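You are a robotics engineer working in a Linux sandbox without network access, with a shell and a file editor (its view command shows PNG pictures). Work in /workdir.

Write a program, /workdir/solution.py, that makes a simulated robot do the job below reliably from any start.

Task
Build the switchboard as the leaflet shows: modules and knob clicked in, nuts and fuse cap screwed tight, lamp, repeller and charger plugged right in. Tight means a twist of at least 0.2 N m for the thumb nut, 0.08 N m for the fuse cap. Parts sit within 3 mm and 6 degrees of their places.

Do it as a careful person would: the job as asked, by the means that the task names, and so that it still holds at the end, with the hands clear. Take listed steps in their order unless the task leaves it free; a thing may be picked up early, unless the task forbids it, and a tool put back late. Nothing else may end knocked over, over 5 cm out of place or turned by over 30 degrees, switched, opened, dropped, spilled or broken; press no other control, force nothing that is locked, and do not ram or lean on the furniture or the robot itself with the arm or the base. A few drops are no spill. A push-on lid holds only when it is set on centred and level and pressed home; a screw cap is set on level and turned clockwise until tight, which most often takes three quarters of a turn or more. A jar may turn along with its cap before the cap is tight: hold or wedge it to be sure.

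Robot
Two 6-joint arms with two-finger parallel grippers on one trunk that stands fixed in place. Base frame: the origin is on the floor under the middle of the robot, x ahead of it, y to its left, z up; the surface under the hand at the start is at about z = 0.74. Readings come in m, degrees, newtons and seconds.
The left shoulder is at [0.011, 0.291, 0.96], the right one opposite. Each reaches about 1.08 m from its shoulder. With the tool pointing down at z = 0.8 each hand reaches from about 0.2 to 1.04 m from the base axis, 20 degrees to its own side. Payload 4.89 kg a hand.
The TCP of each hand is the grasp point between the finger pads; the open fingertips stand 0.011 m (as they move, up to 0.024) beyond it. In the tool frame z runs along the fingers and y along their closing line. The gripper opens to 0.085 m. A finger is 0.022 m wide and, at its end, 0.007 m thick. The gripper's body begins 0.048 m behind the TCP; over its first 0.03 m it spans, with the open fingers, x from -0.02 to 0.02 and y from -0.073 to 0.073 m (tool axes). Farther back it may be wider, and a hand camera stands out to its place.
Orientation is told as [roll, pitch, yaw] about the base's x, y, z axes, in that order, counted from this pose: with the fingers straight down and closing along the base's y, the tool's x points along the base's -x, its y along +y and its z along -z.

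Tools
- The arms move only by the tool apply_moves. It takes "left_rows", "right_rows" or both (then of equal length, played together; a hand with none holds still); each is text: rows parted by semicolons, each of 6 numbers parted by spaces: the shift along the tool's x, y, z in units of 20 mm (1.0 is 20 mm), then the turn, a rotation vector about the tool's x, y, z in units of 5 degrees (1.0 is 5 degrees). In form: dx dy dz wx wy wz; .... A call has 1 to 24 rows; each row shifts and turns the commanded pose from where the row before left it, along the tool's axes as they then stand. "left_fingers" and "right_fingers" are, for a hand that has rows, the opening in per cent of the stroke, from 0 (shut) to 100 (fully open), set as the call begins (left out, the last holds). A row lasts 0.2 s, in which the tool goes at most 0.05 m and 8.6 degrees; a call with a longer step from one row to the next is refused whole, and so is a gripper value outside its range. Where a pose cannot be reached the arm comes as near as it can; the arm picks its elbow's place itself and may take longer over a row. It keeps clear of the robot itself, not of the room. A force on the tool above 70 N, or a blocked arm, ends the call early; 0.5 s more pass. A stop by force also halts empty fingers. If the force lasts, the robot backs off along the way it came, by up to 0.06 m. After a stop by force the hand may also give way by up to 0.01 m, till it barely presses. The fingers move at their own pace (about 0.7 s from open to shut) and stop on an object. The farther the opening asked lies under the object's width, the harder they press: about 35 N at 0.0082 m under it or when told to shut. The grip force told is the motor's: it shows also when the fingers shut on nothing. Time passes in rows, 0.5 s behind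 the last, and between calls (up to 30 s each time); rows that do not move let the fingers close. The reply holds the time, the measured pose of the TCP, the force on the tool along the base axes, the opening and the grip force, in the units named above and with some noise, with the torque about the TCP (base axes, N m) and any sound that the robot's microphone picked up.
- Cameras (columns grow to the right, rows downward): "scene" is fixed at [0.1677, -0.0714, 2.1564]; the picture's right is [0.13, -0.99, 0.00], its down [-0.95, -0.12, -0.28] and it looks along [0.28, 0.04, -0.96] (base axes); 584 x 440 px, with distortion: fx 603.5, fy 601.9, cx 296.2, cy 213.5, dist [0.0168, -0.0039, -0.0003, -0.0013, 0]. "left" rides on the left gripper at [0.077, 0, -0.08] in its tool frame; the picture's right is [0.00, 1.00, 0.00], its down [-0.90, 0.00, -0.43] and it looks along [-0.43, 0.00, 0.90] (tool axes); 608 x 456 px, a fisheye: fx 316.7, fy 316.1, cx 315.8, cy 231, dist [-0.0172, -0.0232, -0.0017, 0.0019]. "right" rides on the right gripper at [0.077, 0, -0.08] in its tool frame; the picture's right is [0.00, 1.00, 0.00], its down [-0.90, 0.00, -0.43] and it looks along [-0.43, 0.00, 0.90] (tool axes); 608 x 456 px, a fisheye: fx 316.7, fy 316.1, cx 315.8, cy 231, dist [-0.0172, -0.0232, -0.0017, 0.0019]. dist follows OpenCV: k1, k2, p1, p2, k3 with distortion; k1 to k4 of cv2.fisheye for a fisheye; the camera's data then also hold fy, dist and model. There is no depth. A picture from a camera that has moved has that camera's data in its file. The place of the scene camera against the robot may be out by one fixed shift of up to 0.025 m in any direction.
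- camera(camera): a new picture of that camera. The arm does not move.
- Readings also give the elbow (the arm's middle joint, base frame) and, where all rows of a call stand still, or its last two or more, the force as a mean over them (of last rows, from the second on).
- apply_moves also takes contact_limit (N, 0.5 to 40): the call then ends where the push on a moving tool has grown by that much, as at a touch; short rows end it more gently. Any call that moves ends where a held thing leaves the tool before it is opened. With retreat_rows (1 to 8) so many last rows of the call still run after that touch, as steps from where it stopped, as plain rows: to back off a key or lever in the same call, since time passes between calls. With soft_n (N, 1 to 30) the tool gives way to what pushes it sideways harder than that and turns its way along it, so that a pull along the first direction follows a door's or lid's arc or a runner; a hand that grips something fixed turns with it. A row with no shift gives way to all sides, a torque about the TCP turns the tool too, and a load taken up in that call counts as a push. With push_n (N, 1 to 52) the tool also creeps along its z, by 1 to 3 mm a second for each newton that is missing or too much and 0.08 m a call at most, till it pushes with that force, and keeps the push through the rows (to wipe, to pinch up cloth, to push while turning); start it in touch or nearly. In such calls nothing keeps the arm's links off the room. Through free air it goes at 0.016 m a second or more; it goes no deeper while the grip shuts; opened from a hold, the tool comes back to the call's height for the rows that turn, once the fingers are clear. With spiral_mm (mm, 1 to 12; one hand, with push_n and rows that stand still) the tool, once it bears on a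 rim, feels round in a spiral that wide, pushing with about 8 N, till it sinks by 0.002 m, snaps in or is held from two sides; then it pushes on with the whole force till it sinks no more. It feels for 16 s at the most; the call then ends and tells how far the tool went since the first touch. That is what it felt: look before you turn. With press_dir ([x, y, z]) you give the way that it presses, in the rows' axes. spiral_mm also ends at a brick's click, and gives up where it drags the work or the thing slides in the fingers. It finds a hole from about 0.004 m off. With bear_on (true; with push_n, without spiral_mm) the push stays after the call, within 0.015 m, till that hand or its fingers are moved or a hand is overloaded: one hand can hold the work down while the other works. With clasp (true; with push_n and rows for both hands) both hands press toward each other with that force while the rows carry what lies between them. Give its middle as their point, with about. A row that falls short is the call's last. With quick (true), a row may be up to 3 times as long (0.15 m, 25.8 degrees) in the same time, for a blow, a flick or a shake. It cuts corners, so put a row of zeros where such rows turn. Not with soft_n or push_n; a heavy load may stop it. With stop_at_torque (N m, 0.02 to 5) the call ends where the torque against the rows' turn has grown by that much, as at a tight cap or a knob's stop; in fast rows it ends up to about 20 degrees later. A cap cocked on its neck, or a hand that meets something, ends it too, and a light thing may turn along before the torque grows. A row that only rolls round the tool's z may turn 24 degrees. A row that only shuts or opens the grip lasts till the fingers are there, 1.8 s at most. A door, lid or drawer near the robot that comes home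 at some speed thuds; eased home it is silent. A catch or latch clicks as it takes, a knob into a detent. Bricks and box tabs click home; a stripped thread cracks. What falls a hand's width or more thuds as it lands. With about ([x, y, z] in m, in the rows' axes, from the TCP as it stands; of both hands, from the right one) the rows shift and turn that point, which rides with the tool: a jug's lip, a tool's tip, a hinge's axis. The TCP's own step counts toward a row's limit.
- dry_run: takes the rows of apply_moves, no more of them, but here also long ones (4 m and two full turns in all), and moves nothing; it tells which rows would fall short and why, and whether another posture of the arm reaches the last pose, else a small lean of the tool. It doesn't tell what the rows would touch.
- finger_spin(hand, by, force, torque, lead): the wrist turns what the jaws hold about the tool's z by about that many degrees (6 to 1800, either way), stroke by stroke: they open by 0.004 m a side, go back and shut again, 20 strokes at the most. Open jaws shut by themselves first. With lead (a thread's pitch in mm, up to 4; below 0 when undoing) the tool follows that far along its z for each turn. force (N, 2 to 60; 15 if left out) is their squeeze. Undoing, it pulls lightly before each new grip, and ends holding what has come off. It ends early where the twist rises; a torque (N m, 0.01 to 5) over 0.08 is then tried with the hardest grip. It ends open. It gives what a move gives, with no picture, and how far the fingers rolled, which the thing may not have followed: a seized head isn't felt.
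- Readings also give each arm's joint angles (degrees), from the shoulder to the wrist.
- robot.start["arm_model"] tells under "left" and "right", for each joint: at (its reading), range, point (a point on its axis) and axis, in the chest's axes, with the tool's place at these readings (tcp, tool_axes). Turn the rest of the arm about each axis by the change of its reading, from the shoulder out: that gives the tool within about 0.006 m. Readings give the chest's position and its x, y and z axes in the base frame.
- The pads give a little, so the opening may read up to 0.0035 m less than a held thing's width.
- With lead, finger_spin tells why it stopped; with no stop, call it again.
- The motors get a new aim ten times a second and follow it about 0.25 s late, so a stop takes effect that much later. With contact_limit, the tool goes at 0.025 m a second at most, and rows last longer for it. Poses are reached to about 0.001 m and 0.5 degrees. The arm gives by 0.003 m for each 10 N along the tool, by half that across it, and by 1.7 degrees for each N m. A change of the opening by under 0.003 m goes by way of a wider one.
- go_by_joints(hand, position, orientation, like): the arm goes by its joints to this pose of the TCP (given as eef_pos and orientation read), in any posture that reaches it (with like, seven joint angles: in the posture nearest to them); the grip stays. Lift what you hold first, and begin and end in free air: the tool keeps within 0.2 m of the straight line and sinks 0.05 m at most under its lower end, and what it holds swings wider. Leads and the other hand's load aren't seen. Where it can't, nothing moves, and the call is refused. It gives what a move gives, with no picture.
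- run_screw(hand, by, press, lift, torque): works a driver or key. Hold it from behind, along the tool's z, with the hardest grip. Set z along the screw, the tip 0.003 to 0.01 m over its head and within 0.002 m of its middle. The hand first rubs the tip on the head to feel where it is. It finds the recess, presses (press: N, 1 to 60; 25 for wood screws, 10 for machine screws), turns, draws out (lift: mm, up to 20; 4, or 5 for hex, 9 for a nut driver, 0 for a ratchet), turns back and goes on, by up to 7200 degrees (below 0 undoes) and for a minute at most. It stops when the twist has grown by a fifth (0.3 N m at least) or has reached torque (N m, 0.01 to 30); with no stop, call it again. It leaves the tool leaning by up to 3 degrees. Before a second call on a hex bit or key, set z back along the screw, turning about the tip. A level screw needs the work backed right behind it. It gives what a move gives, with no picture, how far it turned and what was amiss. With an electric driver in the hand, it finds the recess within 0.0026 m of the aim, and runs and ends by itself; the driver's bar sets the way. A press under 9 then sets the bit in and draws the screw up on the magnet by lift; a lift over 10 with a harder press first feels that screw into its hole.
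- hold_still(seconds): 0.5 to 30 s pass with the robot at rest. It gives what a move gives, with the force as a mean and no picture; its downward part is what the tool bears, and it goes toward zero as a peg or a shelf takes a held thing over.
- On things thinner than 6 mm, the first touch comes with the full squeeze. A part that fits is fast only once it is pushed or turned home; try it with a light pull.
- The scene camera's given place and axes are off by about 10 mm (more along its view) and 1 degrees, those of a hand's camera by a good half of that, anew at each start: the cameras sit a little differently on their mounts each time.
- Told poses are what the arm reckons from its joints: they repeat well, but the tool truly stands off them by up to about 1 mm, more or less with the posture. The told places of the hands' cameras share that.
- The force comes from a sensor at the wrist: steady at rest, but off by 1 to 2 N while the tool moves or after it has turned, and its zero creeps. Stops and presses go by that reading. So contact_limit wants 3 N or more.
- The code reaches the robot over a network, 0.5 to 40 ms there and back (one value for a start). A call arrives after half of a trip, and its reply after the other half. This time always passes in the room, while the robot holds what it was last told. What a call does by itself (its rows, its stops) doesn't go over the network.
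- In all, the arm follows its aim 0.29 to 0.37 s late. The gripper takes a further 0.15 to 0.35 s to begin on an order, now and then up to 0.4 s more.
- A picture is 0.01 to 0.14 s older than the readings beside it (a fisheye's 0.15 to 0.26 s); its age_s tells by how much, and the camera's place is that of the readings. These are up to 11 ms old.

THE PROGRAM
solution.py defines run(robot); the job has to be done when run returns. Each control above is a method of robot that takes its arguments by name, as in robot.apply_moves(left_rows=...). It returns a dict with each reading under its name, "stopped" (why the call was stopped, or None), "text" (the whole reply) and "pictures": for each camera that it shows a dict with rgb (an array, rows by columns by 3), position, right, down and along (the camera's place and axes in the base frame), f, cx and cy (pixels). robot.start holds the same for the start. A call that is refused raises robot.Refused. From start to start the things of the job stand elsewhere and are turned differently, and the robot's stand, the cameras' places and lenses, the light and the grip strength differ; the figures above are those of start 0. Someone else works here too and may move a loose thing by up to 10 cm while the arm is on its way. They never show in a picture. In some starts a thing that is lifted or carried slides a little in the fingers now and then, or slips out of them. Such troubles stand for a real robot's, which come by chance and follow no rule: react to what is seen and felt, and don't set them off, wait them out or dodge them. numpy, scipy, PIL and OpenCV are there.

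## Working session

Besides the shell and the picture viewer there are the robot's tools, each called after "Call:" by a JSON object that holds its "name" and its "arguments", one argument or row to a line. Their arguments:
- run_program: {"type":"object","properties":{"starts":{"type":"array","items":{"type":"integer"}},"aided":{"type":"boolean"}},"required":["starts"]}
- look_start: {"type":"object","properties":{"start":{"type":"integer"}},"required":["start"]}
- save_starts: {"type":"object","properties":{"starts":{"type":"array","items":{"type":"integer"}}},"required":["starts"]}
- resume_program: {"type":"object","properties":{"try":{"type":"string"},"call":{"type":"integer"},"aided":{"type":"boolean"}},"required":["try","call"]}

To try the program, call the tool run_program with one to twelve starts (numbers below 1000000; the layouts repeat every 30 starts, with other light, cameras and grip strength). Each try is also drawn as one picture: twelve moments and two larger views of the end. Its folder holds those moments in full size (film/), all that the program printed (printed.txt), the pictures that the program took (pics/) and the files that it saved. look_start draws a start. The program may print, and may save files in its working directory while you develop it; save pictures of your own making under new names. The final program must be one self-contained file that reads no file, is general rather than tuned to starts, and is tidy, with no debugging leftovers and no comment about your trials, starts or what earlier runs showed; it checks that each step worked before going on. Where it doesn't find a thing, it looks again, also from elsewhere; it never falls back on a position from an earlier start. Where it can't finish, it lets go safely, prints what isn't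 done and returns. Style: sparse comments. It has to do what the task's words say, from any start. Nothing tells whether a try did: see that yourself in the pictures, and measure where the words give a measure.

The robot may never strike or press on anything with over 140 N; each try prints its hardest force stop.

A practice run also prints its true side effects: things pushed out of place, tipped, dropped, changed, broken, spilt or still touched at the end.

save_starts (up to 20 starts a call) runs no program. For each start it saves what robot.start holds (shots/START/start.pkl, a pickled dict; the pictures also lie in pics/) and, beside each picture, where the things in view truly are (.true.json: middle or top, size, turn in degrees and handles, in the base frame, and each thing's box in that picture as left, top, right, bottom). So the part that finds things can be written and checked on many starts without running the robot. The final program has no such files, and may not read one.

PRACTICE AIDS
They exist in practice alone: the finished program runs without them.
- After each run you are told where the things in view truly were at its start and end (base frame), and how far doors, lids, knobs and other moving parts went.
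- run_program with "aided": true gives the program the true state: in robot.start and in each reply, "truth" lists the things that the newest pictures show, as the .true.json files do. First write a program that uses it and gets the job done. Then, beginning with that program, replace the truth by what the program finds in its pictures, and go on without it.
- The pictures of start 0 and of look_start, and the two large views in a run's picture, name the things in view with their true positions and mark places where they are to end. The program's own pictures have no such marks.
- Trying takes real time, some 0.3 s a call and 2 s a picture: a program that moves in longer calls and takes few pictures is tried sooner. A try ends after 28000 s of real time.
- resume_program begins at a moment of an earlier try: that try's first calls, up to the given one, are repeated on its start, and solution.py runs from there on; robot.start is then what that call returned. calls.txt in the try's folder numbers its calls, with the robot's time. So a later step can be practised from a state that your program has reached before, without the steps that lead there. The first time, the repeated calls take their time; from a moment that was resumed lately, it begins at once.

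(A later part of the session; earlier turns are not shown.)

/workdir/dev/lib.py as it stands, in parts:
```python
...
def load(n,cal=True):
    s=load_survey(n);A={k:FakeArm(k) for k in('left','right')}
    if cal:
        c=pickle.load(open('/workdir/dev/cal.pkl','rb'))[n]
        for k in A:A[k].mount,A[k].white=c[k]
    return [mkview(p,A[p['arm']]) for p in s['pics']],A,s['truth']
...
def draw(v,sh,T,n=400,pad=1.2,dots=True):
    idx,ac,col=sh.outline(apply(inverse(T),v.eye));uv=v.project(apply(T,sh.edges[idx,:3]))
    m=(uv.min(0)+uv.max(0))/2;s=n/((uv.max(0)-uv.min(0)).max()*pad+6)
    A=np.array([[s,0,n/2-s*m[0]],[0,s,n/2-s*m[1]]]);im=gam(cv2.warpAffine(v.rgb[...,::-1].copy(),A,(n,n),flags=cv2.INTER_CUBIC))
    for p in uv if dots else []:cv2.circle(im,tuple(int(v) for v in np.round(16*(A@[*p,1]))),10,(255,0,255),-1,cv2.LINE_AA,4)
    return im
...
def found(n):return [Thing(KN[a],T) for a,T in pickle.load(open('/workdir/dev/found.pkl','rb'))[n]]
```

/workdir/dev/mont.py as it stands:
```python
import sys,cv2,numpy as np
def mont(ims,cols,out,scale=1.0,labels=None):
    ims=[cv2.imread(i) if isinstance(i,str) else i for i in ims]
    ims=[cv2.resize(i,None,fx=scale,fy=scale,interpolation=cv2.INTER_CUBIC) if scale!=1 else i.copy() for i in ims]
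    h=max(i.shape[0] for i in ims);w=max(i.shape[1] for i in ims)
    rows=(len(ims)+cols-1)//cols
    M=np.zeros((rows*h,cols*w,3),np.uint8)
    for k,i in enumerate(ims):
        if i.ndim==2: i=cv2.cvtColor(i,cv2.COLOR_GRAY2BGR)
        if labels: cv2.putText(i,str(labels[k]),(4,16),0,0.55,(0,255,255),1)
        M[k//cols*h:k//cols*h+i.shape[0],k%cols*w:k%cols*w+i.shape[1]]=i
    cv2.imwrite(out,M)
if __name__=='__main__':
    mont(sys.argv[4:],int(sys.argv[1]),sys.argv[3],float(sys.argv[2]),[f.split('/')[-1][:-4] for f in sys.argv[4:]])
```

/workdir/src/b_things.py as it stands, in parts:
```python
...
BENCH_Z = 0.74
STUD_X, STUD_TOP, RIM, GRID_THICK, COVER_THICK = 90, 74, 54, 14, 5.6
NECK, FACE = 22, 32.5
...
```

```bash
cd /workdir && cat src/cc_find.py src/d_arm.py
```

```text
# ---------------------------------------------------------------- finding things

def plane(xs, ys, z):
    return np.stack(np.broadcast_arrays(np.asarray(xs)[:, None], ys, z), -1)


def ground(things, point):
    """The height of the bench, or of the things on it, under a point."""
    return max(BENCH_Z, 2 - first_depth(things, np.r_[point[:2], 2], -EZ[None])[0])


def best_views(views, point, count):
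    """The views that show a point from near by and from high enough."""
    ring = point + 0.015 * np.array([EX, -EX, EY, -EY])
    merits = [(sample(v.free, v.project(ring)[None]).mean() - 0.4) * (unit(v.eye - point)[2] - 0.4) ** 0.5
              / norm(v.eye - point) if unit(v.eye - point)[2] > 0.5 else 0 for v in views]
    return [views[i] for i in np.argsort(merits)[::-1][:count] if merits[i] > 0]


def unexplained(view, things):
    """The pixels of a view that none of the things accounts for."""
    taken = np.zeros(view.free.shape, np.uint8)
    for thing in things:
        if thing.kind is TRAY or (thing.centre - view.eye) @ view.pose[:3, 2] < -thing.shape.radius:
            continue
        for solid in thing.shape.solids:
            area = np.zeros_like(taken)
            uv = view.project(apply(thing.pose, solid.edges[:, :3]))
            cv2.fillConvexPoly(area, cv2.convexHull(uv.round().astype(np.int32)), 1)
            rows, columns = np.nonzero(area)
            if thing.kind is LEAFLET:
                same = np.isfinite(first_depth([thing], view.eye, view.rays(np.c_[columns, rows])))
            else:
                same = view.votes(view.image[rows, columns])[:, solid.colour] > -0.5
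            taken[rows[same], columns[same]] = 1
    return view.free * (1 - cv2.dilate(taken, np.ones((3, 3), np.uint8)))


def likely_spots(kinds, views, masks, xs, ys, count):
    """Where the views show most of these kinds' colours."""
    kind = min(kinds, key=lambda k: k.shape.radius)
    colours = list({c for k in kinds for c in k.skin_colours} - {WOOD, WHITE, DARK, ANY} | {kind.colour})
    size = kind.shape.radius * (0.45 if kind.large else 0.25) / (xs[1] - xs[0])
    spots = plane(xs, ys, BENCH_Z + 0.004 + min(0.03, 0.8 * kind.shape.corners[:, 2].max()))
    total, weight = 0.0, 0.02
    for view in views:
        uv = view.project(spots)
        share = unit(view.eye - spots)[..., 2] ** 6
        total += share * sample(masks[view], uv) * view.votes(sample(view.image, uv))[..., colours].max(-1).clip(0)
        weight += share * sample(view.free, uv)
    level = ndimage.gaussian_filter(total / weight, size)
    peaks = (level == ndimage.maximum_filter(level, int(3 * size) + 2)) & (level > 0.15)
    return spots[peaks][np.argsort(-level[peaks])[:count]]


def match(kind, poses, views, masks, spot, span):
    """Slides each pose of a kind about a spot on the ground. Gives its best sum of votes (mm2) and place."""
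    steps = int(span / kind.cell)
    points = np.einsum('oij,pj->opi', poses[:, :3, :3], kind.skin, optimize=True) + poses[:, None, :3, 3]
    origin = spot - EZ * points[0, :, 2].min()
    middle = origin[2]
    points = (points + origin).astype(np.float32)
    colours = np.unique(kind.skin_colours)
    scores = 0.0
    for view in views:
        eye = view.eye.astype(np.float32)
        scale = np.float32(middle - eye[2]) / np.minimum(points[..., 2] - eye[2], 0.55 * (middle - eye[2]))
        cells = np.rint((eye[:2] - spot[:2] + (points[..., :2] - eye[:2]) * scale[..., None]) / kind.cell).astype(int)
        half = min(np.abs(cells).max(), 40)
        size = 2 * half + 1
        cells = cells.clip(-half, half) + half
        nearest = np.zeros(len(poses) * size * size, int)
        np.maximum.at(nearest, ((np.arange(len(poses))[:, None] * size + cells[..., 0]) * size + cells[..., 1]).ravel(),
                      ((scale * 1e5).astype(int) * 16 + kind.skin_colours).ravel())
        stencils = (nearest.reshape(len(poses), 1, -1) % 16 == colours[:, None]).astype(np.float32)
        line = np.arange(-half - steps, half + steps + 1) * kind.cell
        uv = view.project(plane(spot[0] + line, spot[1] + line, middle))
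        votes = view.votes(sample(view.image, uv))[..., colours] * sample(masks[view], uv)[..., None]
        windows = np.lib.stride_tricks.sliding_window_view(votes, (size, size), (0, 1))
        scores += stencils.reshape(len(poses), -1) @ windows.reshape((2 * steps + 1) ** 2, -1).T
    places = (np.array(np.divmod(scores.argmax(1), 2 * steps + 1)).T - steps) * kind.cell
    return [(score * (kind.cell / MM) ** 2 / len(views), shift(*place) @ shift(*origin) @ T)
            for score, place, T in zip(scores.max(1), places, poses)]


def judge(thing, views, others):
    """The sum (mm2 a view) and the mean of the votes for a thing's colours where it should show."""
    total = area = 0.0
    for view in views:
        reach = norm(thing.centre - view.eye)
        uv = view.project(apply(thing.pose, thing.kind.skin))
        low, high = uv.min(0).clip(0, view.free.shape[::-1]), uv.max(0).clip(0, view.free.shape[::-1])
        pitch = max(1.0, np.sqrt(np.prod(high - low) / (12000 if thing.kind.large else 2500)))
        uv = plane(*(np.arange(a, b + pitch, pitch) for a, b in zip(low, high)), 0)[..., :2]
        free = sample(view.free, uv) > 0.9
        rays, votes = view.rays(uv[free]), view.votes(sample(view.image, uv)[free])
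        depth, which, _ = thing.shape.cast(apply(inverse(thing.pose), view.eye), rays @ thing.pose[:3, :3])
        hit = np.flatnonzero(which >= 0)
        hit = hit[first_depth([t for t in others if t.kind is not TRAY], view.eye, rays[hit]) > depth[hit] + MM]
        colours = np.full(free.shape, NOTHING)
        colours[free] = thing.shape.colours[which]
        mixed = ndimage.maximum_filter(colours, 3) > ndimage.minimum_filter(colours, 3, mode='constant', cval=NOTHING)
        sizes = np.where(mixed[free][hit], 0.3, 1) * (pitch * reach / view.focal[0] / MM) ** 2
        total += votes[hit, colours[free][hit]] @ sizes
        area += sizes.sum()
    return total / len(views), total / (area + 20)


def refine(thing, views, others, reaches=(8, 5, 3), spread=(4, 4, 3, 6, 6, 8)):
    """Fits a thing to the views, and notes how well it does."""
    thing.pose, thing.support = fit(thing.shape, thing.pose, views, spread, reaches, others)
    total, thing.likeness = judge(thing, views, others)
    thing.merit = total * (0.2 + thing.support)
    return thing


def plausible(thing):
    return thing.likeness > 0.45 and thing.support > 0.35 and thing.likeness + thing.support > 1.05


def guesses(kinds, views, masks, others, spot, span):
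    """The things of these kinds that might be near a spot, the likeliest first."""
    large = kinds[0].large
    views = best_views(views, spot, 5 if large else 4)
    if not views:
        return []
    spot = np.r_[spot[:2], ground([t for t in others if t.kind is TRAY], spot)]
    rough = []
    for kind in kinds:
        for poses in kind.rests:
            found = sorted(match(kind, poses, views, masks, np.r_[spot[:2], min(spot[2], BENCH_Z + 0.008)], span),
                           key=lambda f: -f[0])
            other = [f for f in found if abs(wrap(gap(f[1], found[0][1])[1], 180 if len(poses) < 24 else 360)) > 50]
            rough += [(score, Thing(kind, T)) for score, T in found[:1] + other[:1]]
    rough.sort(key=lambda r: -r[0])
    style = ((20, 12, 6, 3), (10, 10, 8, 4, 4, 4)) if large else ()
    fine = [refine(thing, views, others, *style) for score, thing in rough[:7] if score > 0.7 * rough[0][0] > 0]
    return sorted(fine, key=lambda t: -t.merit)


def find(kinds, views, others, xs, ys):
    """Looks all over the views for one thing of each listed kind."""
    wanted, found = list(kinds), []
    for colour in (CREAM, GREY, WOOD, RED, GREEN, YELLOW, BRASS, WHITE, BLUE, DARK):
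        tried = []
        while group := list(dict.fromkeys(k for k in wanted if k.colour == colour)):
            masks = {view: unexplained(view, others + found) for view in views}
            count = sum(k.colour == colour for k in wanted) + 4
            spots = [s for s in likely_spots(group, views, masks, xs, ys, count)
                     if all(norm(s - t) > 0.006 for t in tried)]
            tried += spots
            things = [t for spot in spots
                      for t in guesses(group, views, masks, others + found, spot, 0.1 if group[0].large else 0.025)]
            before = len(found)
            for thing in sorted(filter(plausible, things), key=lambda t: -t.merit):
                if thing.kind in wanted and not any(overlap(thing, t) for t in others + found):
                    wanted.remove(thing.kind)
                    found.append(thing)
            if len(found) == before:
                break
    return found


def overlap(a, b):
    return b.kind is not TRAY and (b.shape.distance(apply(inverse(b.pose) @ a.pose, a.kind.skin)) < 0).mean() > 0.1


# ---------------------------------------------------------------- arms

DOWN = pose(np.diag([-1.0, 1.0, -1.0]))
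LENS_AXIS = unit(np.array([-0.4304, 0, 0.9026]))
MOUNT = pose(np.array([EY, np.cross(LENS_AXIS, EY), LENS_AXIS]).T, (0.07697, 0, -0.0797))
STROKE = 85.3


def tool_at(point, yaw=0.0, lean=0.0):
    """A tool pose; lean tips the fingers toward the way that yaw faces."""
    return shift(*point) @ turn(EZ, yaw) @ turn(EY, -lean) @ DOWN


def camera_at(point, yaw, dip):
    """The tool pose that puts the camera at point, looking dip degrees below the horizon."""
    return tool_at(point, yaw, 64.5 - dip) @ shift(*-MOUNT[:3, 3])


def camera_on(target, distance, yaw, dip):
    return camera_at(target, yaw, dip) @ shift(*-distance * LENS_AXIS)


def split_lean(T):
    """The rotation vector that leans a downward tool to T, and the yaw that remains."""
    axis = np.cross(-EZ, T[:3, 2])
    lean = unit(axis) * np.radians(angle(-EZ, T[:3, 2]))
    return lean, heading(rotation(-lean) @ -T[:3, 0])


class Arm:
    def __init__(self, robot, name):
        self.robot, self.name = robot, name
        model = robot.start['arm_model'][name]
        points = np.array(model['point']) + robot.start['chest position']
        side = np.array(model['axis'][1])
        flat = points - np.outer((points - points[0]) @ side, side)
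        self.base = points[0]
        self.offsets = (points[[3, 4, 6]] - points[0]) @ side
        self.upper, self.fore = norm(flat[3] - flat[1]), norm(flat[4] - flat[3])
        self.wrist = abs((points[6] - points[5]) @ model['axis'][5])
        self.hand = abs((np.array(model['tcp']) - model['point'][5]) @ model['axis'][6])
        self.mount = MOUNT.copy()
        self.bias = np.zeros(3), np.eye(3)
        self.heard = ''
        self.read(robot.start)
        self.note_bias(robot.start['pictures'][name])
        self.aim = self.tool.copy()

    def read(self, reply):
        self.reply = reply
        angles = reply[self.name + '_orientation']
        self.told = pose(Rotation.from_euler('xyz', angles, degrees=True).as_matrix(),
                         reply[self.name + '_eef_pos']) @ DOWN
        self.tool = pose(self.bias[1] @ self.told[:3, :3], self.told[:3, 3] + self.bias[0])
        self.width = reply[self.name + '_grip_width'] / MM
        self.force = np.array(reply[self.name + '_force'])
        return reply

    def note_bias(self, picture):
        """Refers the pose readings to the pose that comes with the pictures."""
        u, _, v = np.linalg.svd(np.array([picture['right'], picture['down'], picture['along']]).T)
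        self.tool = pose(u @ v, picture['position']) @ inverse(MOUNT)
        self.bias = self.tool[:3, 3] - self.told[:3, 3], self.tool[:3, :3] @ self.told[:3, :3].T

    def look(self):
        picture = self.robot.camera(camera=self.name)['pictures'][self.name]
        self.note_bias(picture)
        return View(picture, self)

    def posture(self, T):
        """The wrist's roll and balls (x, y, z, radius) round the arm's links, or None if out of reach."""
        z = T[:3, 2]
        wrist = T[:3, 3] - self.hand * z
        span = wrist - self.base
        if norm(span[:2]) < 0.25:
            return None
        a = np.arctan2(span[1], span[0]) - np.arcsin(self.offsets[2] / norm(span[:2]))
        ahead, side = np.array([np.cos(a), np.sin(a), 0]), np.array([-np.sin(a), np.cos(a), 0])
        axis = unit(np.cross(z, side))
        end = wrist - self.wrist * axis - self.offsets[2] * side
        reach = norm(end - self.base)
        if not 0.22 < reach < self.upper + self.fore - 0.006 or abs(z @ side) > 0.9:
            return None
        rise = np.arcsin((end - self.base)[2] / reach) + np.arccos(
            (self.upper ** 2 + reach ** 2 - self.fore ** 2) / (2 * self.upper * reach))
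        elbow = self.base + self.upper * (np.cos(rise) * ahead + np.sin(rise) * EZ)
        outward = -np.sign(self.offsets[2]) * side
        balls = [(*wrist - 0.02 * z, 0.056), (*wrist - (self.wrist + 0.02) * axis, 0.056),
                 (*end + 0.012 * outward, 0.056), ((*(elbow + end) / 2, 0.045)), (*elbow, 0.062)]
        return np.degrees(np.arctan2(np.cross(axis, T[:3, 0]) @ z, -axis @ T[:3, 0])), np.array(balls)

    def send(self, path, opening=None, **options):
        """Plays a list of poses, one a row. Tells whether it got through without a stop."""
        if opening is not None:
            options[self.name + '_fingers'] = float(np.clip(100 * opening / STROKE, 0, 100))
        for first in range(0, len(path), 24):
            poses = [self.aim] + path[first:first + 24]
            steps = [inverse(a) @ b for a, b in zip(poses, poses[1:])]
            rows = [np.r_[s[:3, 3] / 0.02, np.degrees(rotvec(s)) / 5] for s in steps]
            options[self.name + '_rows'] = ';'.join(' '.join(f'{v:.6f}' for v in row) for row in rows)
            stopped = self.read(self.robot.apply_moves(**options))['stopped']
            self.aim = poses[-1]
            if stopped and "row's line" in stopped:
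                line = poses[-1][:3, 3] - poses[0][:3, 3]
                share = (self.tool - poses[0])[:3, 3] @ line / max(line @ line, 1e-9)
                self.aim = blend(poses[0], poses[-1], np.clip(share, 0, 1))
                if gap(self.aim, self.tool)[0] > 2 * MM or gap(self.aim, self.tool)[1] > 1:
                    self.aim = self.tool.copy()
            elif stopped or 'the measured one' in self.reply['text']:
                self.aim = self.tool.copy()
            if stopped:
                return False
        return True

    @staticmethod
    def line(start, goal, step=0.04):
        distance, degrees = gap(start, goal)
        count = int(max(distance / step, degrees / 8)) + 1
        return [blend(start, goal, (i + 1) / count) for i in range(count)]

    def sweep(self, start, goal, step=0.04):
        """Like line, but the wrist turns the way that its range allows."""
        (lean_a, yaw_a), (lean_b, yaw_b) = split_lean(start), split_lean(goal)
        change = wrap(yaw_b - yaw_a)
        ends = self.posture(start), self.posture(goal)
        if ends[0] and ends[1]:
            change += 360 * round((ends[1][0] - ends[0][0] - change) / 360)
        degrees = abs(change) + np.degrees(norm(lean_b - lean_a))
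        count = int(max(gap(start, goal)[0] / step, degrees / 8.4)) + 1
        return [pose(rotation(lean_a + s * (lean_b - lean_a)), start[:3, 3] + s * (goal - start)[:3, 3])
                @ turn(EZ, yaw_a + s * change) @ DOWN for s in np.arange(1, count + 1) / count]
```

```bash
cd /workdir && cat dev/lib.py dev/sv.py dev/cal.py dev/dims.py dev/t1.py dev/tfind.py dev/collect.py dev/build.py
```

```text
import os;os.environ.setdefault('OMP_NUM_THREADS','1');os.environ.setdefault('OPENBLAS_NUM_THREADS','1')
import glob,pickle,sys,time
sys.path.insert(0,'/workdir/dev')
for _f in sorted(glob.glob('/workdir/src/*.py')):exec(compile(open(_f).read(),_f,'exec'))
from mont import mont
from sv import survey as load_survey
cv2.setNumThreads(1)
np.set_printoptions(precision=2,suppress=True,linewidth=170)
class FakeArm:
    def __init__(s,name,mount=None):s.name=name;s.mount=MOUNT.copy() if mount is None else mount.copy();s.white=np.array([120.,125,105])
def mkview(p,arm):
    u,_,v=np.linalg.svd(np.array([p['right'],p['down'],p['along']]).T)
    arm.tool=pose(u@v,p['position'])@inverse(MOUNT);arm.width=p.get('width',85.3);w=View(p,arm);w.tag=p.get('tag');return w
def load(n,cal=True):
    s=load_survey(n);A={k:FakeArm(k) for k in('left','right')}
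    if cal:
        c=pickle.load(open('/workdir/dev/cal.pkl','rb'))[n]
        for k in A:A[k].mount,A[k].white=c[k]
    return [mkview(p,A[p['arm']]) for p in s['pics']],A,s['truth']
def gam(i,g=0.7):return (255*(i/255.)**g).astype(np.uint8)
def draw(v,sh,T,n=400,pad=1.2,dots=True):
    idx,ac,col=sh.outline(apply(inverse(T),v.eye));uv=v.project(apply(T,sh.edges[idx,:3]))
    m=(uv.min(0)+uv.max(0))/2;s=n/((uv.max(0)-uv.min(0)).max()*pad+6)
    A=np.array([[s,0,n/2-s*m[0]],[0,s,n/2-s*m[1]]]);im=gam(cv2.warpAffine(v.rgb[...,::-1].copy(),A,(n,n),flags=cv2.INTER_CUBIC))
    for p in uv if dots else []:cv2.circle(im,tuple(int(v) for v in np.round(16*(A@[*p,1]))),10,(255,0,255),-1,cv2.LINE_AA,4)
    return im
def at(x,y,z,yaw):return shift(x,y,z)@turn(EZ,yaw)
def six(T):return np.r_[T[:3,3]*1e3,Rotation.from_matrix(T[:3,:3]).as_euler('xyz',degrees=True)]
def pmap(f,xs):
    import multiprocessing as mp
    with mp.get_context('fork').Pool(2) as p:return p.map(f,xs,1)
import functools as _ft;print=_ft.partial(print,flush=True)
def ortho(v,c,w,h,res,grid=0):
    u,t=np.meshgrid((np.arange(w)-w/2)*res,(np.arange(h)-h/2)*res)
    uv=v.project(np.array(c)+u[...,None]*-EY-t[...,None]*EX);im=gam((sample(v.rgb,uv)*(.3+.7*sample(v.free,uv)[...,None]))[...,::-1].astype(np.uint8)).copy()
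    if grid:
        for x in np.arange(0,1.3,grid):
            r=int(round(h/2-(x-c[0])/res))
            if 0<=r<h:im[r,::5]=(255,255,0);cv2.putText(im,'%.0f'%(x*1e3),(0,r),0,.4,(0,0,255))
        for y in np.arange(-1,1,grid):
            r=int(round(w/2-(y-c[1])/res))
            if 0<=r<w:im[::5,r]=(255,255,0);cv2.putText(im,'%.0f'%(y*1e3),(r-14,h-3),0,.35,(0,0,255))
    return im
def room(tr):
    return [np.array(t['centre']) for t in tr if t['name']=='fuse module'][0]*[1,1,0]-[.603,-.243,0]
PAL=np.array([(90,110,90),(30,60,100),(255,255,255),(170,220,240),(0,0,0),(160,130,130),(0,0,255),(0,200,0),(255,0,0),(255,220,100),(0,255,255),(0,170,200),(0,120,255),(255,0,255)],np.uint8)
def classes(v):
    w=v.votes(v.image);c=w[...,:ANY].argmax(-1);c[w[...,:ANY].max(-1)<.2]=ANY;return PAL[c]
KN={k.name:k for k in list(globals().values()) if isinstance(k,Kind)}
def found(n):return [Thing(KN[a],T) for a,T in pickle.load(open('/workdir/dev/found.pkl','rb'))[n]]
import sys,glob,pickle,cv2,numpy as np
sys.path.insert(0,'/workdir/dev')
from mont import mont
def survey(n):return pickle.load(open(sorted(glob.glob(f'/workdir/runs/0[01][0789]_start{n}/survey.pkl'))[0],'rb'))
if __name__=='__main__':
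    ims=[];lab=[]
    for n in sys.argv[3:]:
        s=survey(int(n))
        for i,p in enumerate(s['pics']):
            if p['tag'] in sys.argv[1].split(','):ims.append(p['rgb'][...,::-1].copy());lab.append(f"{n}:{i}")
    mont(ims,int(sys.argv[2]),'view/a.png',1,lab)
from lib import *
if not hasattr(View,'agreement'):View.agreement=lambda s,p,c:1
def one(n):
    V,A,tr=load(n,False);t=tr[0];assert t['name']=='surface box';out={}
    for k in A:
        sv=[v for v in V if v.tag==k[0]+'survey'];vs=[v for v in V if v.tag==k[0]+'box']+sv
        T=at(*t['centre'][:2],.74,t['yaw']);t0=time.time()
        find_fingers(sv);m0=A[k].mount.copy()
        A[k].white=bench_colour(sv)
        for v in vs:v.place()
        T,s=fit(BOX.shape,T,vs,(3,3,.3,.1,.1,2),(12,8,5,3),mount=True)
        find_fingers(vs)
        T,s=fit(BOX.shape,T,vs,(3,3,.3,.1,.1,2),(3,3),mount=True)
        print(n,k[0],'%.2f'%(s),six(inverse(MOUNT)@A[k].mount),six(T)[:3]-np.r_[t['centre'][:2],.74]*1e3,A[k].white.round(),'%.1f'%(time.time()-t0))
        out[k]=(A[k].mount,A[k].white)
    return out
r=pmap(one,range(30));pickle.dump(r,open('dev/cal.pkl','wb'))
d=np.array([six(inverse(MOUNT)@x[k][0]) for x in r for k in x]);print(d.mean(0),d.std(0))
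from lib import *
if not hasattr(View,'agreement'):View.agreement=lambda s,p,c:1
def dims(f,D,items,free=None,reaches=(5,4,3,3,3),spread=(3,3,3,3,3,3),sway=(.3,.08),dsig=1.,he=(1e-5,1e-5)):
    """items: dict(T,views). Schur-eliminates poses and per-view sway."""
    free=free or list(D);bb=lambda D:np.array([[s.low,s.high] for s in f(D)]);b0=bb(D)
    dB=[(bb({**D,k:D[k]+.01})-b0)/.01 for k in free];nD=len(free)
    for reach in reaches:
        sh=Shape(f(D));lo=np.array([s.low for s in sh.solids]);hi=np.array([s.high for s in sh.solids]);P=[]
        for it in items:
            T=it['T'];c=apply(T,sh.centre);N=12+6*len(it['views']);Js=[];es=[]
            for i,v in enumerate(it['views']):
                e=Edges(v,sh,T,reach,it.get('others',()))
                if not e.count:continue
                J=np.zeros((e.count,nD+N));ow=sh.owner[e.index];u=(sh.edges[e.index,:3]-lo[ow])/(hi-lo)[ow]
                for k,d in enumerate(dB):J[:,k]=np.sum((d[ow,0]*(1-u)+d[ow,1]*u)*(e.slope@T[:3,:3]),1)
                J[:,nD:nD+3]=J[:,nD+6+6*i:nD+9+6*i]=e.slope;J[:,nD+3:nD+6]=J[:,nD+9+6*i:nD+12+6*i]=np.cross(e.points-c,e.slope);J[:,-6:-3]=-e.slope@v.tool[:3,:3];J[:,-3:]=-np.cross(e.points-v.tool[:3,3],e.slope)@v.tool[:3,:3];Js.append(J);es.append(e)
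            sp=it.get('spread',spread)
            pr=1/np.r_[np.array(sp[:3])*MM,np.radians(sp[3:]),([sway[0]*MM]*3+[np.radians(sway[1])]*3)*len(it['views']),[he[0]*MM]*3,[np.radians(he[1])]*3]**2
            P.append(dict(J=np.concatenate(Js),pr=pr,x=np.zeros(N),c=c,**{n:np.concatenate([getattr(e,n) for e in es]) for n in('offset','strength','length')}))
        xd=np.zeros(nD)
        for blur in np.geomspace(reach/2,.6,8):
            S=np.eye(nD)/dsig**2*len(items);g=np.zeros(nD)
            for p in P:
                J=p['J'];pull=p['strength']*np.exp(-.5*((p['offset']-(J@np.r_[xd,p['x']])[:,None])/blur)**2);hold=pull.sum(1)+1e-9;w=hold/(hold+.25)*p['length']/(2*blur**2)
                H=J.T@(J*w[:,None]);b=J.T@(w*(pull*p['offset']).sum(1)/hold);Hi=np.linalg.inv(H[nD:,nD:]+np.diag(p['pr']));p['k']=Hi,H[nD:,:nD],b[nD:]
                S+=H[:nD,:nD]-H[:nD,nD:]@Hi@H[nD:,:nD];g+=b[:nD]-H[:nD,nD:]@Hi@b[nD:];p['sup']=p['length']@pull.max(1)/p['length'].sum()
            xd=np.linalg.solve(S,g)
            for p in P:Hi,B,b=p['k'];p['x']=Hi@(b-B@xd)
        for k,v in zip(free,xd):D[k]+=v
        for it,p in zip(items,P):it['T']=shift(*p['x'][:3])@about(p['c'],pose(rotation(p['x'][3:6])))@it['T'];it['sup']=p['sup'];it['sway']=p['x'][6:].reshape(-1,6)*([1e3]*3+[57.3]*3)
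    print({k:round(float(D[k]),2) for k in free},'support %.3f'%np.mean([p['sup'] for p in P]))
    return Shape(f(D))
from dims import *
ims=[]
def go(k,f,D,ns,free=None,rng=.23,z=2,a=3,show=(0,1)):
    sh=Shape(f(D));items=[]
    for n in ns:
        V,A,tr=load(n);th=found(n)
        for t in th:
            if t.kind is k:
                vs=[v for v in best_views([v for v in V if v.arm.name==('left' if k.large else 'right')],t.centre,4) if norm(v.eye-t.centre)<rng]
                if len(vs)>1:o=[q for q in th if q is not t];items.append(dict(T=fit(sh,t.pose,vs,(2,2,2,3,3,3),(5,3),o)[0],views=vs,others=o,n=n))
    print(f.__name__,len(items),end=' ');sh=dims(f,D,items,free,spread=(2,2,z,a,a,3),reaches=(6,4,3,3,3))
    print('   foot/tilt',[(it['n'],round(float(apply(it['T'],sh.corners)[:,2].min()*1e3),1),round(angle(it['T'][:3,2],EZ))) for it in items[:12]])
    for i in show:ims.extend(draw(v,sh,items[i]['T'],850,.9)[150:700] for v in items[i]['views'][:2])
def pins(D):return [lathe([(D['pd']/2,0),(D['pd']/2,1.5-D['pl']),(D['pd']/4,-D['pl'])],ANY,x=s*9.5,sides=12,crease=80) for s in(-1,1)]
def lamp(D):
    c,h=(D['top']+D['low'])/2,(D['top']-D['low'])/2;return [soft_box(D['x'],D['y'],0,D['z'],R,WHITE),lathe([(D['bd']/2*np.cos(a),c+h*np.sin(a)) for a in np.radians(np.arange(-84,90,14))],YELLOW,crease=90)]+pins(D)
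def rep(D):return [soft_box(D['x'],D['y'],0,D['z'],R,GREEN),box(D['px'],D['py'],D['z']-1,D['pz'],SKY)]+pins(D)
def chg(D):return [soft_box(D['x'],D['y'],0,D['z'],R,DARK)]+pins(D)
def knob(D):return [rod(D['d'],0,D['z'],BLUE)]

def fr(D,col):
    X,Y,z,i,o,l=[D[k] for k in 'XYziol'];s=[box(2*l,2*i,0,z,col,pitch=3)]
    for k in(-1,1):s+=[box(2*l,Y/2-o,0,z,col,y=k*(Y/2+o)/2,pitch=3),box(X/2-l,Y,0,z,col,x=k*(X/2+l)/2,pitch=3),rod(D['h'],z,z+.05,ANY,x=k*90)]
    return s
def grid(D):return fr(D,GREY)+[box(D['div'],D['o']-D['i'],0,D['dz'],GREY,x=x,y=k*(D['o']+D['i'])/2,pitch=3) for k,xs in[(1,(-24,0,24)),(-1,(-48,-24,0,24))] for x in xs]
def cover(D):return fr(D,CREAM)+[box(D['hl'],D['hw'],D['z'],D['hz'],CREAM)]
go(GRID,grid,dict(X=208,Y=130,z=14,i=13.5,o=52.5,l=71,h=6.8,div=2,dz=14),[0,2,3,4,9],rng=.3,show=[1])
go(COVER,cover,dict(X=208,Y=130,z=5.6,i=9,o=57,l=72.5,h=6.8,hl=79,hw=7,hz=21),[0,2,3,4,9],rng=.3,show=[1])
mont(ims,2,'view/a.png')
from lib import *
PARTS=[WHITE_SOCKET,RED_SOCKET,BLACK_SOCKET,SWITCH,SWITCH,SWITCH,FUSE_MODULE,PILOT,DIMMER,NUT,NUT,KNOB,CAP,CHARGER,REPELLER,LAMP]
NM={BOX:'surface box',GRID:'module grid',COVER:'cover plate',SWITCH:'switch module',PILOT:'pilot module',DIMMER:'dimmer module',FUSE_MODULE:'fuse module',NUT:'thumb nut',CAP:'fuse cap',WHITE_SOCKET:'socket module',RED_SOCKET:'socket module',BLACK_SOCKET:'socket module',FUSE:'cartridge fuse'}
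def one(n):
    V,A,tr=load(n);o=room(tr);t0=time.time();L=[v for v in V if v.tag=='lsurvey'];R=[v for v in V if v.tag=='rsurvey']
    xs=np.arange(.3,1.02+o[0],.004);ys=np.arange(-.57+o[1],.5,.004)
    th=find([BOX,COVER,GRID],L,[],xs[::2],ys[::2]);t1=time.time()
    th+=find([TRAY],R,th,xs[::2],ys[ys<0][::2]);t2=time.time()
    lf=Thing(LEAFLET,at(*(o+[.902,.017,.74]),0));refine(lf,L+R,th,(20,20,12,6,3),(20,20,.3,.1,.1,3));th.append(lf)
    th+=find(PARTS,R,th,xs,ys[ys<.1]);t3=time.time();msg=[]
    for k in set(PARTS+[BOX,COVER,GRID,TRAY]):
        if sum(t.kind is k for t in th)<max(1,PARTS.count(k)):msg.append('MISSING '+k.name)
    for t in th:
        c=[q for q in tr if q['name']==NM.get(t.kind)];tilt=angle(t.pose[:3,2],EZ)
        if c:
            q=min(c,key=lambda q:norm(q['centre']-t.centre));d=(t.centre-q['centre'])*1e3;dy=wrap(heading(t.pose[:3,0])-q['yaw'],t.kind.period) if t.kind.period and tilt<45 else 0
            if norm(d)>3 or abs(tilt-q['tilt'])>5 or abs(dy)>3:msg.append(f"{t.kind.name} d={d.round(0)} tilt {tilt:.0f}/{q['tilt']} dyaw {dy:.0f}")
        if t.kind is TRAY and abs(heading(t.pose[:3,0]))>2:msg.append('tray '+str(six(t.pose)))
        if t.kind is not LEAFLET and (t.support<.5 or t.likeness<.6):msg.append(f'({t.kind.name} s{t.support:.2f} l{t.likeness:.2f})')
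    print(n,'%.0f %.0f %.0f'%(t1-t0,t2-t1,t3-t2),'; '.join(msg))
    return [(t.kind.name,t.pose) for t in th]
if __name__=='__main__':
    ns=[int(a) for a in sys.argv[1:]] or range(30);colour_table()
    r=pmap(one,ns)
    if len(ns)==30:pickle.dump(r,open('dev/found.pkl','wb'))

import pickle
PICS=[]
class View:
    def __init__(s,p,arm):
        p=dict(p);p['arm']=arm.name;p['width']=arm.width;PICS.append(p)
def run(robot):
    L,R=Arm(robot,'left'),Arm(robot,'right')
    tr={t['name']:np.array(t['centre']) for t in robot.start['truth']}
    def v(A,T,tag):
        po=A.posture(T)
        if po is None: return
        A.send(A.sweep(A.aim,T)+[T],STROKE)
        g=gap(A.tool,T)
        if g[0]>.003 or A.reply['stopped']:print(tag,g,A.reply['stopped']);A.aim=A.tool.copy()
        A.look();PICS[-1]['tag']=tag;PICS[-1]['roll']=(po[0],A.reply[A.name+'_joint angles'][6])
    for x,y in [(.62,0),(.62,.32),(.4,.32),(.4,0)]:v(L,camera_at((x,y,1.09),0,78),'lsurvey')
    b=tr['surface box']
    a=heading(b-L.base)
    for yaw,dip in [(a-90,60),(a,45),(a+90,60)]:v(L,camera_on(b,.23,yaw,dip),'lbox')
    for n in['module grid','cover plate']:
        for yaw,dip in [(50,62),(-40,62)]:v(L,camera_on(tr[n],.21,yaw,dip),n)
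    L.send(L.sweep(L.aim,tool_at((.45,.42,1.05))))
    for x,y in [(.36,-.41),(.55,-.41),(.72,-.41),(.72,-.2),(.55,-.2),(.36,-.2)]:v(R,camera_at((x,y,1.03),0,76),'rsurvey')
    a=heading(b-R.base)
    for yaw,dip in [(a-90,60),(a,45),(a+90,60)]:v(R,camera_on(b,.23,yaw,dip),'rbox')
    o=tr['fuse module']-[.603,-.243,.77]
    for p,yaw in [((.77,-.17,.77),70),((.77,-.17,.77),-20),((.78,-.33,.77),-50),((.78,-.33,.77),40)]:v(R,camera_on(o+p,.19,yaw,60),'plugs')
    f=tr['cartridge fuse'].copy();f[1]=max(f[1],o[1]-.42)
    for yaw in(0,-80):v(R,camera_on(f,.18,yaw,58),'fuse')
    R.send(R.sweep(R.aim,tool_at((.42,-.36,1.05))))
    p=robot.camera(camera='scene')['pictures']['scene'];p['tag']='scene';p['arm']='scene'
    pickle.dump(dict(pics=PICS,scene=p,truth=robot.start['truth']),open('survey.pkl','wb'))
import glob,sys
src=''.join(open(f).read() for f in sorted(glob.glob('/workdir/src/*.py')))
for f in sys.argv[1:]:src+='\n\n'+open(f).read()
open('/workdir/solution.py','w').write(src)
```

View /workdir/start0/pics/000_scene.png

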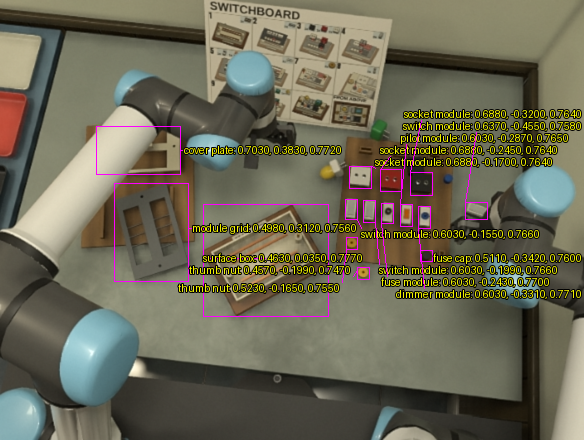

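```bash
cd /workdir && cat > dev/t3.py <<'E'
from lib import *
ims=[]
for n in [0,4,9]:
    V,A,tr=load(n)
    t=[t for t in tr if t['name']=='module grid'][0];print(t)
    print([t for t in tr if t['name']=='cover plate'][0])
    for v in [v for v in V if v.tag=='module grid']:
        g=[t for t in found(n) if t.kind is GRID][0]
        ims.append(draw(v,GRID.shape,g.pose,760,1.1,False)[130:630])
mont(ims,2,'view/a.png')
E
python dev/t3.py
```

```text
{'name': 'module grid', 'centre': [0.498, 0.312, 0.756], 'size': [0.208, 0.13, 0.014], 'yaw': 24.0, 'tilt': 4, 'foot_top_z': [0.744, 0.767]}
{'name': 'cover plate', 'centre': [0.703, 0.383, 0.772], 'size': [0.208, 0.13, 0.022], 'yaw': -80.0, 'tilt': 0, 'foot_top_z': [0.761, 0.783]}
{'name': 'module grid', 'centre': [0.464, 0.428, 0.752], 'size': [0.208, 0.13, 0.014], 'yaw': -95.0, 'tilt': 12, 'foot_top_z': [0.731, 0.773]}
{'name': 'cover plate', 'centre': [0.714, 0.348, 0.772], 'size': [0.208, 0.13, 0.022], 'yaw': -95.0, 'tilt': 0, 'foot_top_z': [0.761, 0.783]}
{'name': 'module grid', 'centre': [0.494, 0.386, 0.759], 'size': [0.208, 0.13, 0.014], 'yaw': 52.0, 'tilt': 0, 'foot_top_z': [0.752, 0.766]}
{'name': 'cover plate', 'centre': [0.701, 0.375, 0.772], 'size': [0.208, 0.13, 0.022], 'yaw': -91.0, 'tilt': 0, 'foot_top_z': [0.761, 0.783]}
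```

View /workdir/view/a.png

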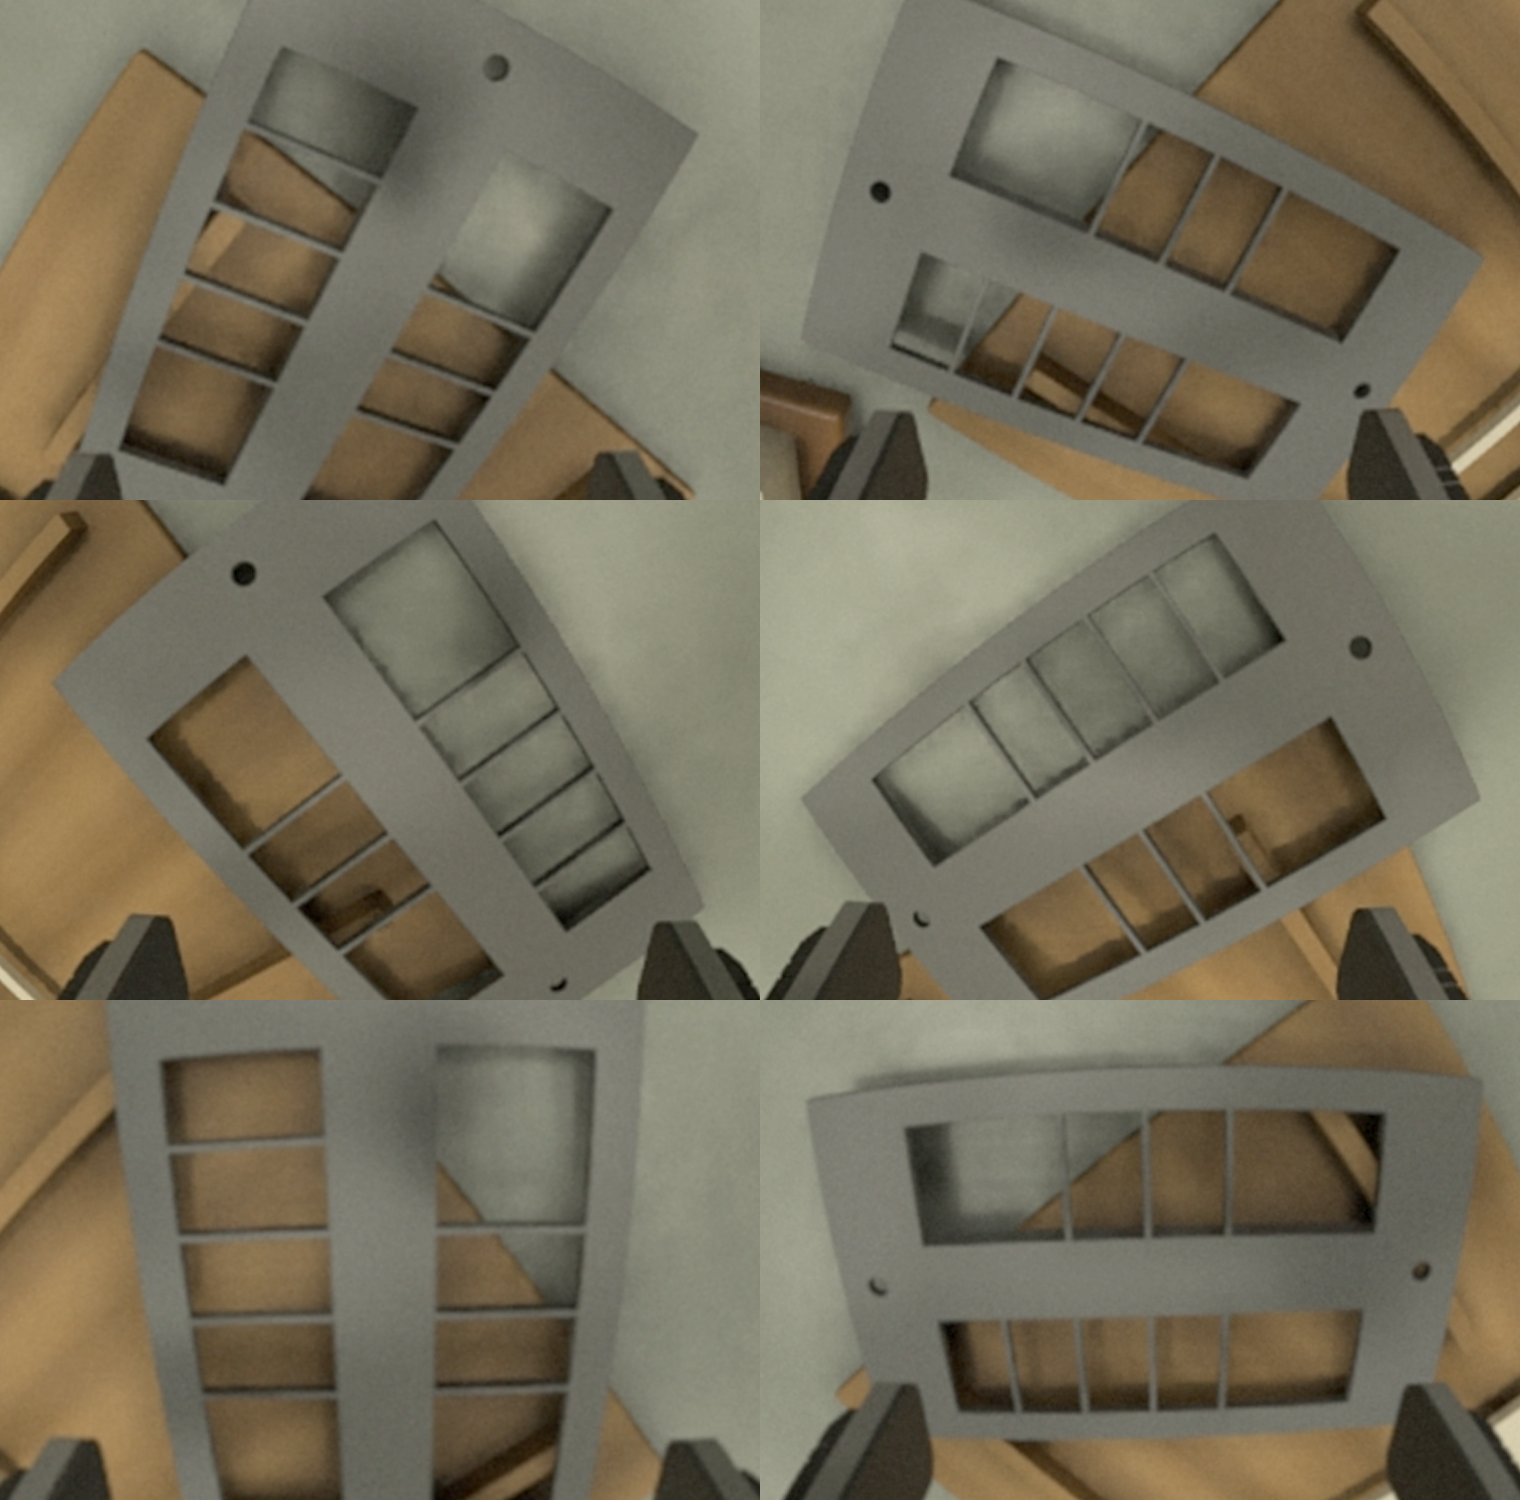

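```bash
cd /workdir && sed -i 's/STUD_X, STUD_TOP, RIM, GRID_THICK, COVER_THICK = 90, 74, 54, 14, 5.6/STUD_X, STUD_TOP, RIM, GRID_THICK, COVER_THICK = 90, 74, 54, 5, 5.6/' src/b_things.py && time python dev/tfind.py && sed -i 's/z=14,i=13.5,o=52.5,l=71,h=6.8,div=2,dz=14/z=5,i=13.5,o=52.5,l=71,h=6.8,div=2,dz=5/' dev/t1.py && python dev/t1.py
```

```text
1 2 1 13 grid d=[-1.  1.  5.] tilt 4/4 dyaw 0; thumb nut d=[-2. -1. -1.] tilt 6/0 dyaw 0
0 2 1 14 grid d=[ 2. -0.  4.] tilt 4/4 dyaw 0
2 2 1 13 grid d=[ 0. -0.  5.] tilt 0/0 dyaw -0
3 2 1 14 grid d=[-2. -0.  5.] tilt 7/7 dyaw 0
4 2 1 13 grid d=[-3.  1.  5.] tilt 12/12 dyaw 0; switch d=[-1.  0.  0.] tilt 5/0 dyaw -0; (switch s0.67 l0.59)
5 2 1 13 grid d=[-2. -0.  5.] tilt 9/9 dyaw 0
6 2 1 13 grid d=[-1. -1.  5.] tilt 5/5 dyaw 0
7 2 1 13 grid d=[-1.  1.  5.] tilt 6/6 dyaw 1
8 2 1 12 grid d=[-1. -2.  5.] tilt 4/4 dyaw 1
9 2 1 12 cover d=[-3. -0.  0.] tilt 1/0 dyaw 0; grid d=[-3. -0.  5.] tilt 0/0 dyaw -0; switch d=[-1.  2.  0.] tilt 5/0 dyaw -0
10 2 1 11 MISSING cover; grid d=[-3. -0.  4.] tilt 6/6 dyaw -0
11 2 1 12 grid d=[-1.  1.  6.] tilt 5/5 dyaw 0
12 2 1 12 grid d=[0. 1. 5.] tilt 0/0 dyaw 0
13 2 1 13 grid d=[-0.  0.  5.] tilt 5/5 dyaw 0
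14 2 1 11 grid d=[0. 1. 4.] tilt 0/0 dyaw -0
15 2 1 12 grid d=[-1.  1.  5.] tilt 11/11 dyaw 0
16 2 1 12 grid d=[-1.  1.  6.] tilt 10/9 dyaw -1
17 2 1 12 grid d=[-1.  1.  5.] tilt 0/0 dyaw 0; switch d=[1. 1. 0.] tilt 6/0 dyaw 0
18 2 1 13 grid d=[-1. -1.  4.] tilt 9/9 dyaw -0
19 2 1 12 grid d=[-2. -2.  4.] tilt 7/6 dyaw -0
20 2 1 13 grid d=[-0. -1.  5.] tilt 4/4 dyaw -0
21 3 1 14 grid d=[-1.  1.  5.] tilt 3/2 dyaw -0
22 2 1 13 grid d=[-3. -1.  5.] tilt 5/5 dyaw 1
23 2 1 11 MISSING cover; grid d=[ 1. -1.  5.] tilt 3/3 dyaw -1; switch d=[ 1.  2. -1.] tilt 7/0 dyaw -0
24 2 1 13 grid d=[-1.  0.  5.] tilt 10/10 dyaw -0; switch d=[-0.  2.  0.] tilt 5/0 dyaw 0
25 2 1 12 grid d=[1. 1. 5.] tilt 4/4 dyaw -0
26 2 1 13 MISSING cover; grid d=[-1. -2.  4.] tilt 4/3 dyaw 0; (knob s0.75 l0.60)
27 2 1 13 grid d=[-1.  0.  5.] tilt 0/0 dyaw 0
28 3 1 14 grid d=[-1.  1.  5.] tilt 11/10 dyaw -0; (fuse cap s0.78 l0.57)
29 2 1 16 grid d=[-2. -1.  5.] tilt 4/4 dyaw -0
grid 5 {'X': 208.25, 'Y': 129.9, 'z': 0.1, 'i': 13.44, 'o': 52.62, 'l': 71.14, 'h': 6.78, 'div': 2.08, 'dz': 0.32} support 0.675
   foot/tilt [(0, 758.8, 4), (2, 761.5, 0), (3, 748.0, 7), (4, 745.5, 12), (9, 765.4, 0)]
cover 5 {'X': 208.02, 'Y': 130.26, 'z': 5.32, 'i': 8.68, 'o': 56.98, 'l': 72.43, 'h': 6.56, 'hl': 78.52, 'hw': 7.37, 'hz': 20.24} support 0.802
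   foot/tilt [(0, 762.2, 0), (2, 761.3, 0), (3, 749.3, 0), (4, 761.6, 0), (9, 761.1, 0)]
real	3m56.378s
user	7m40.965s
sys	0m1.016s
```

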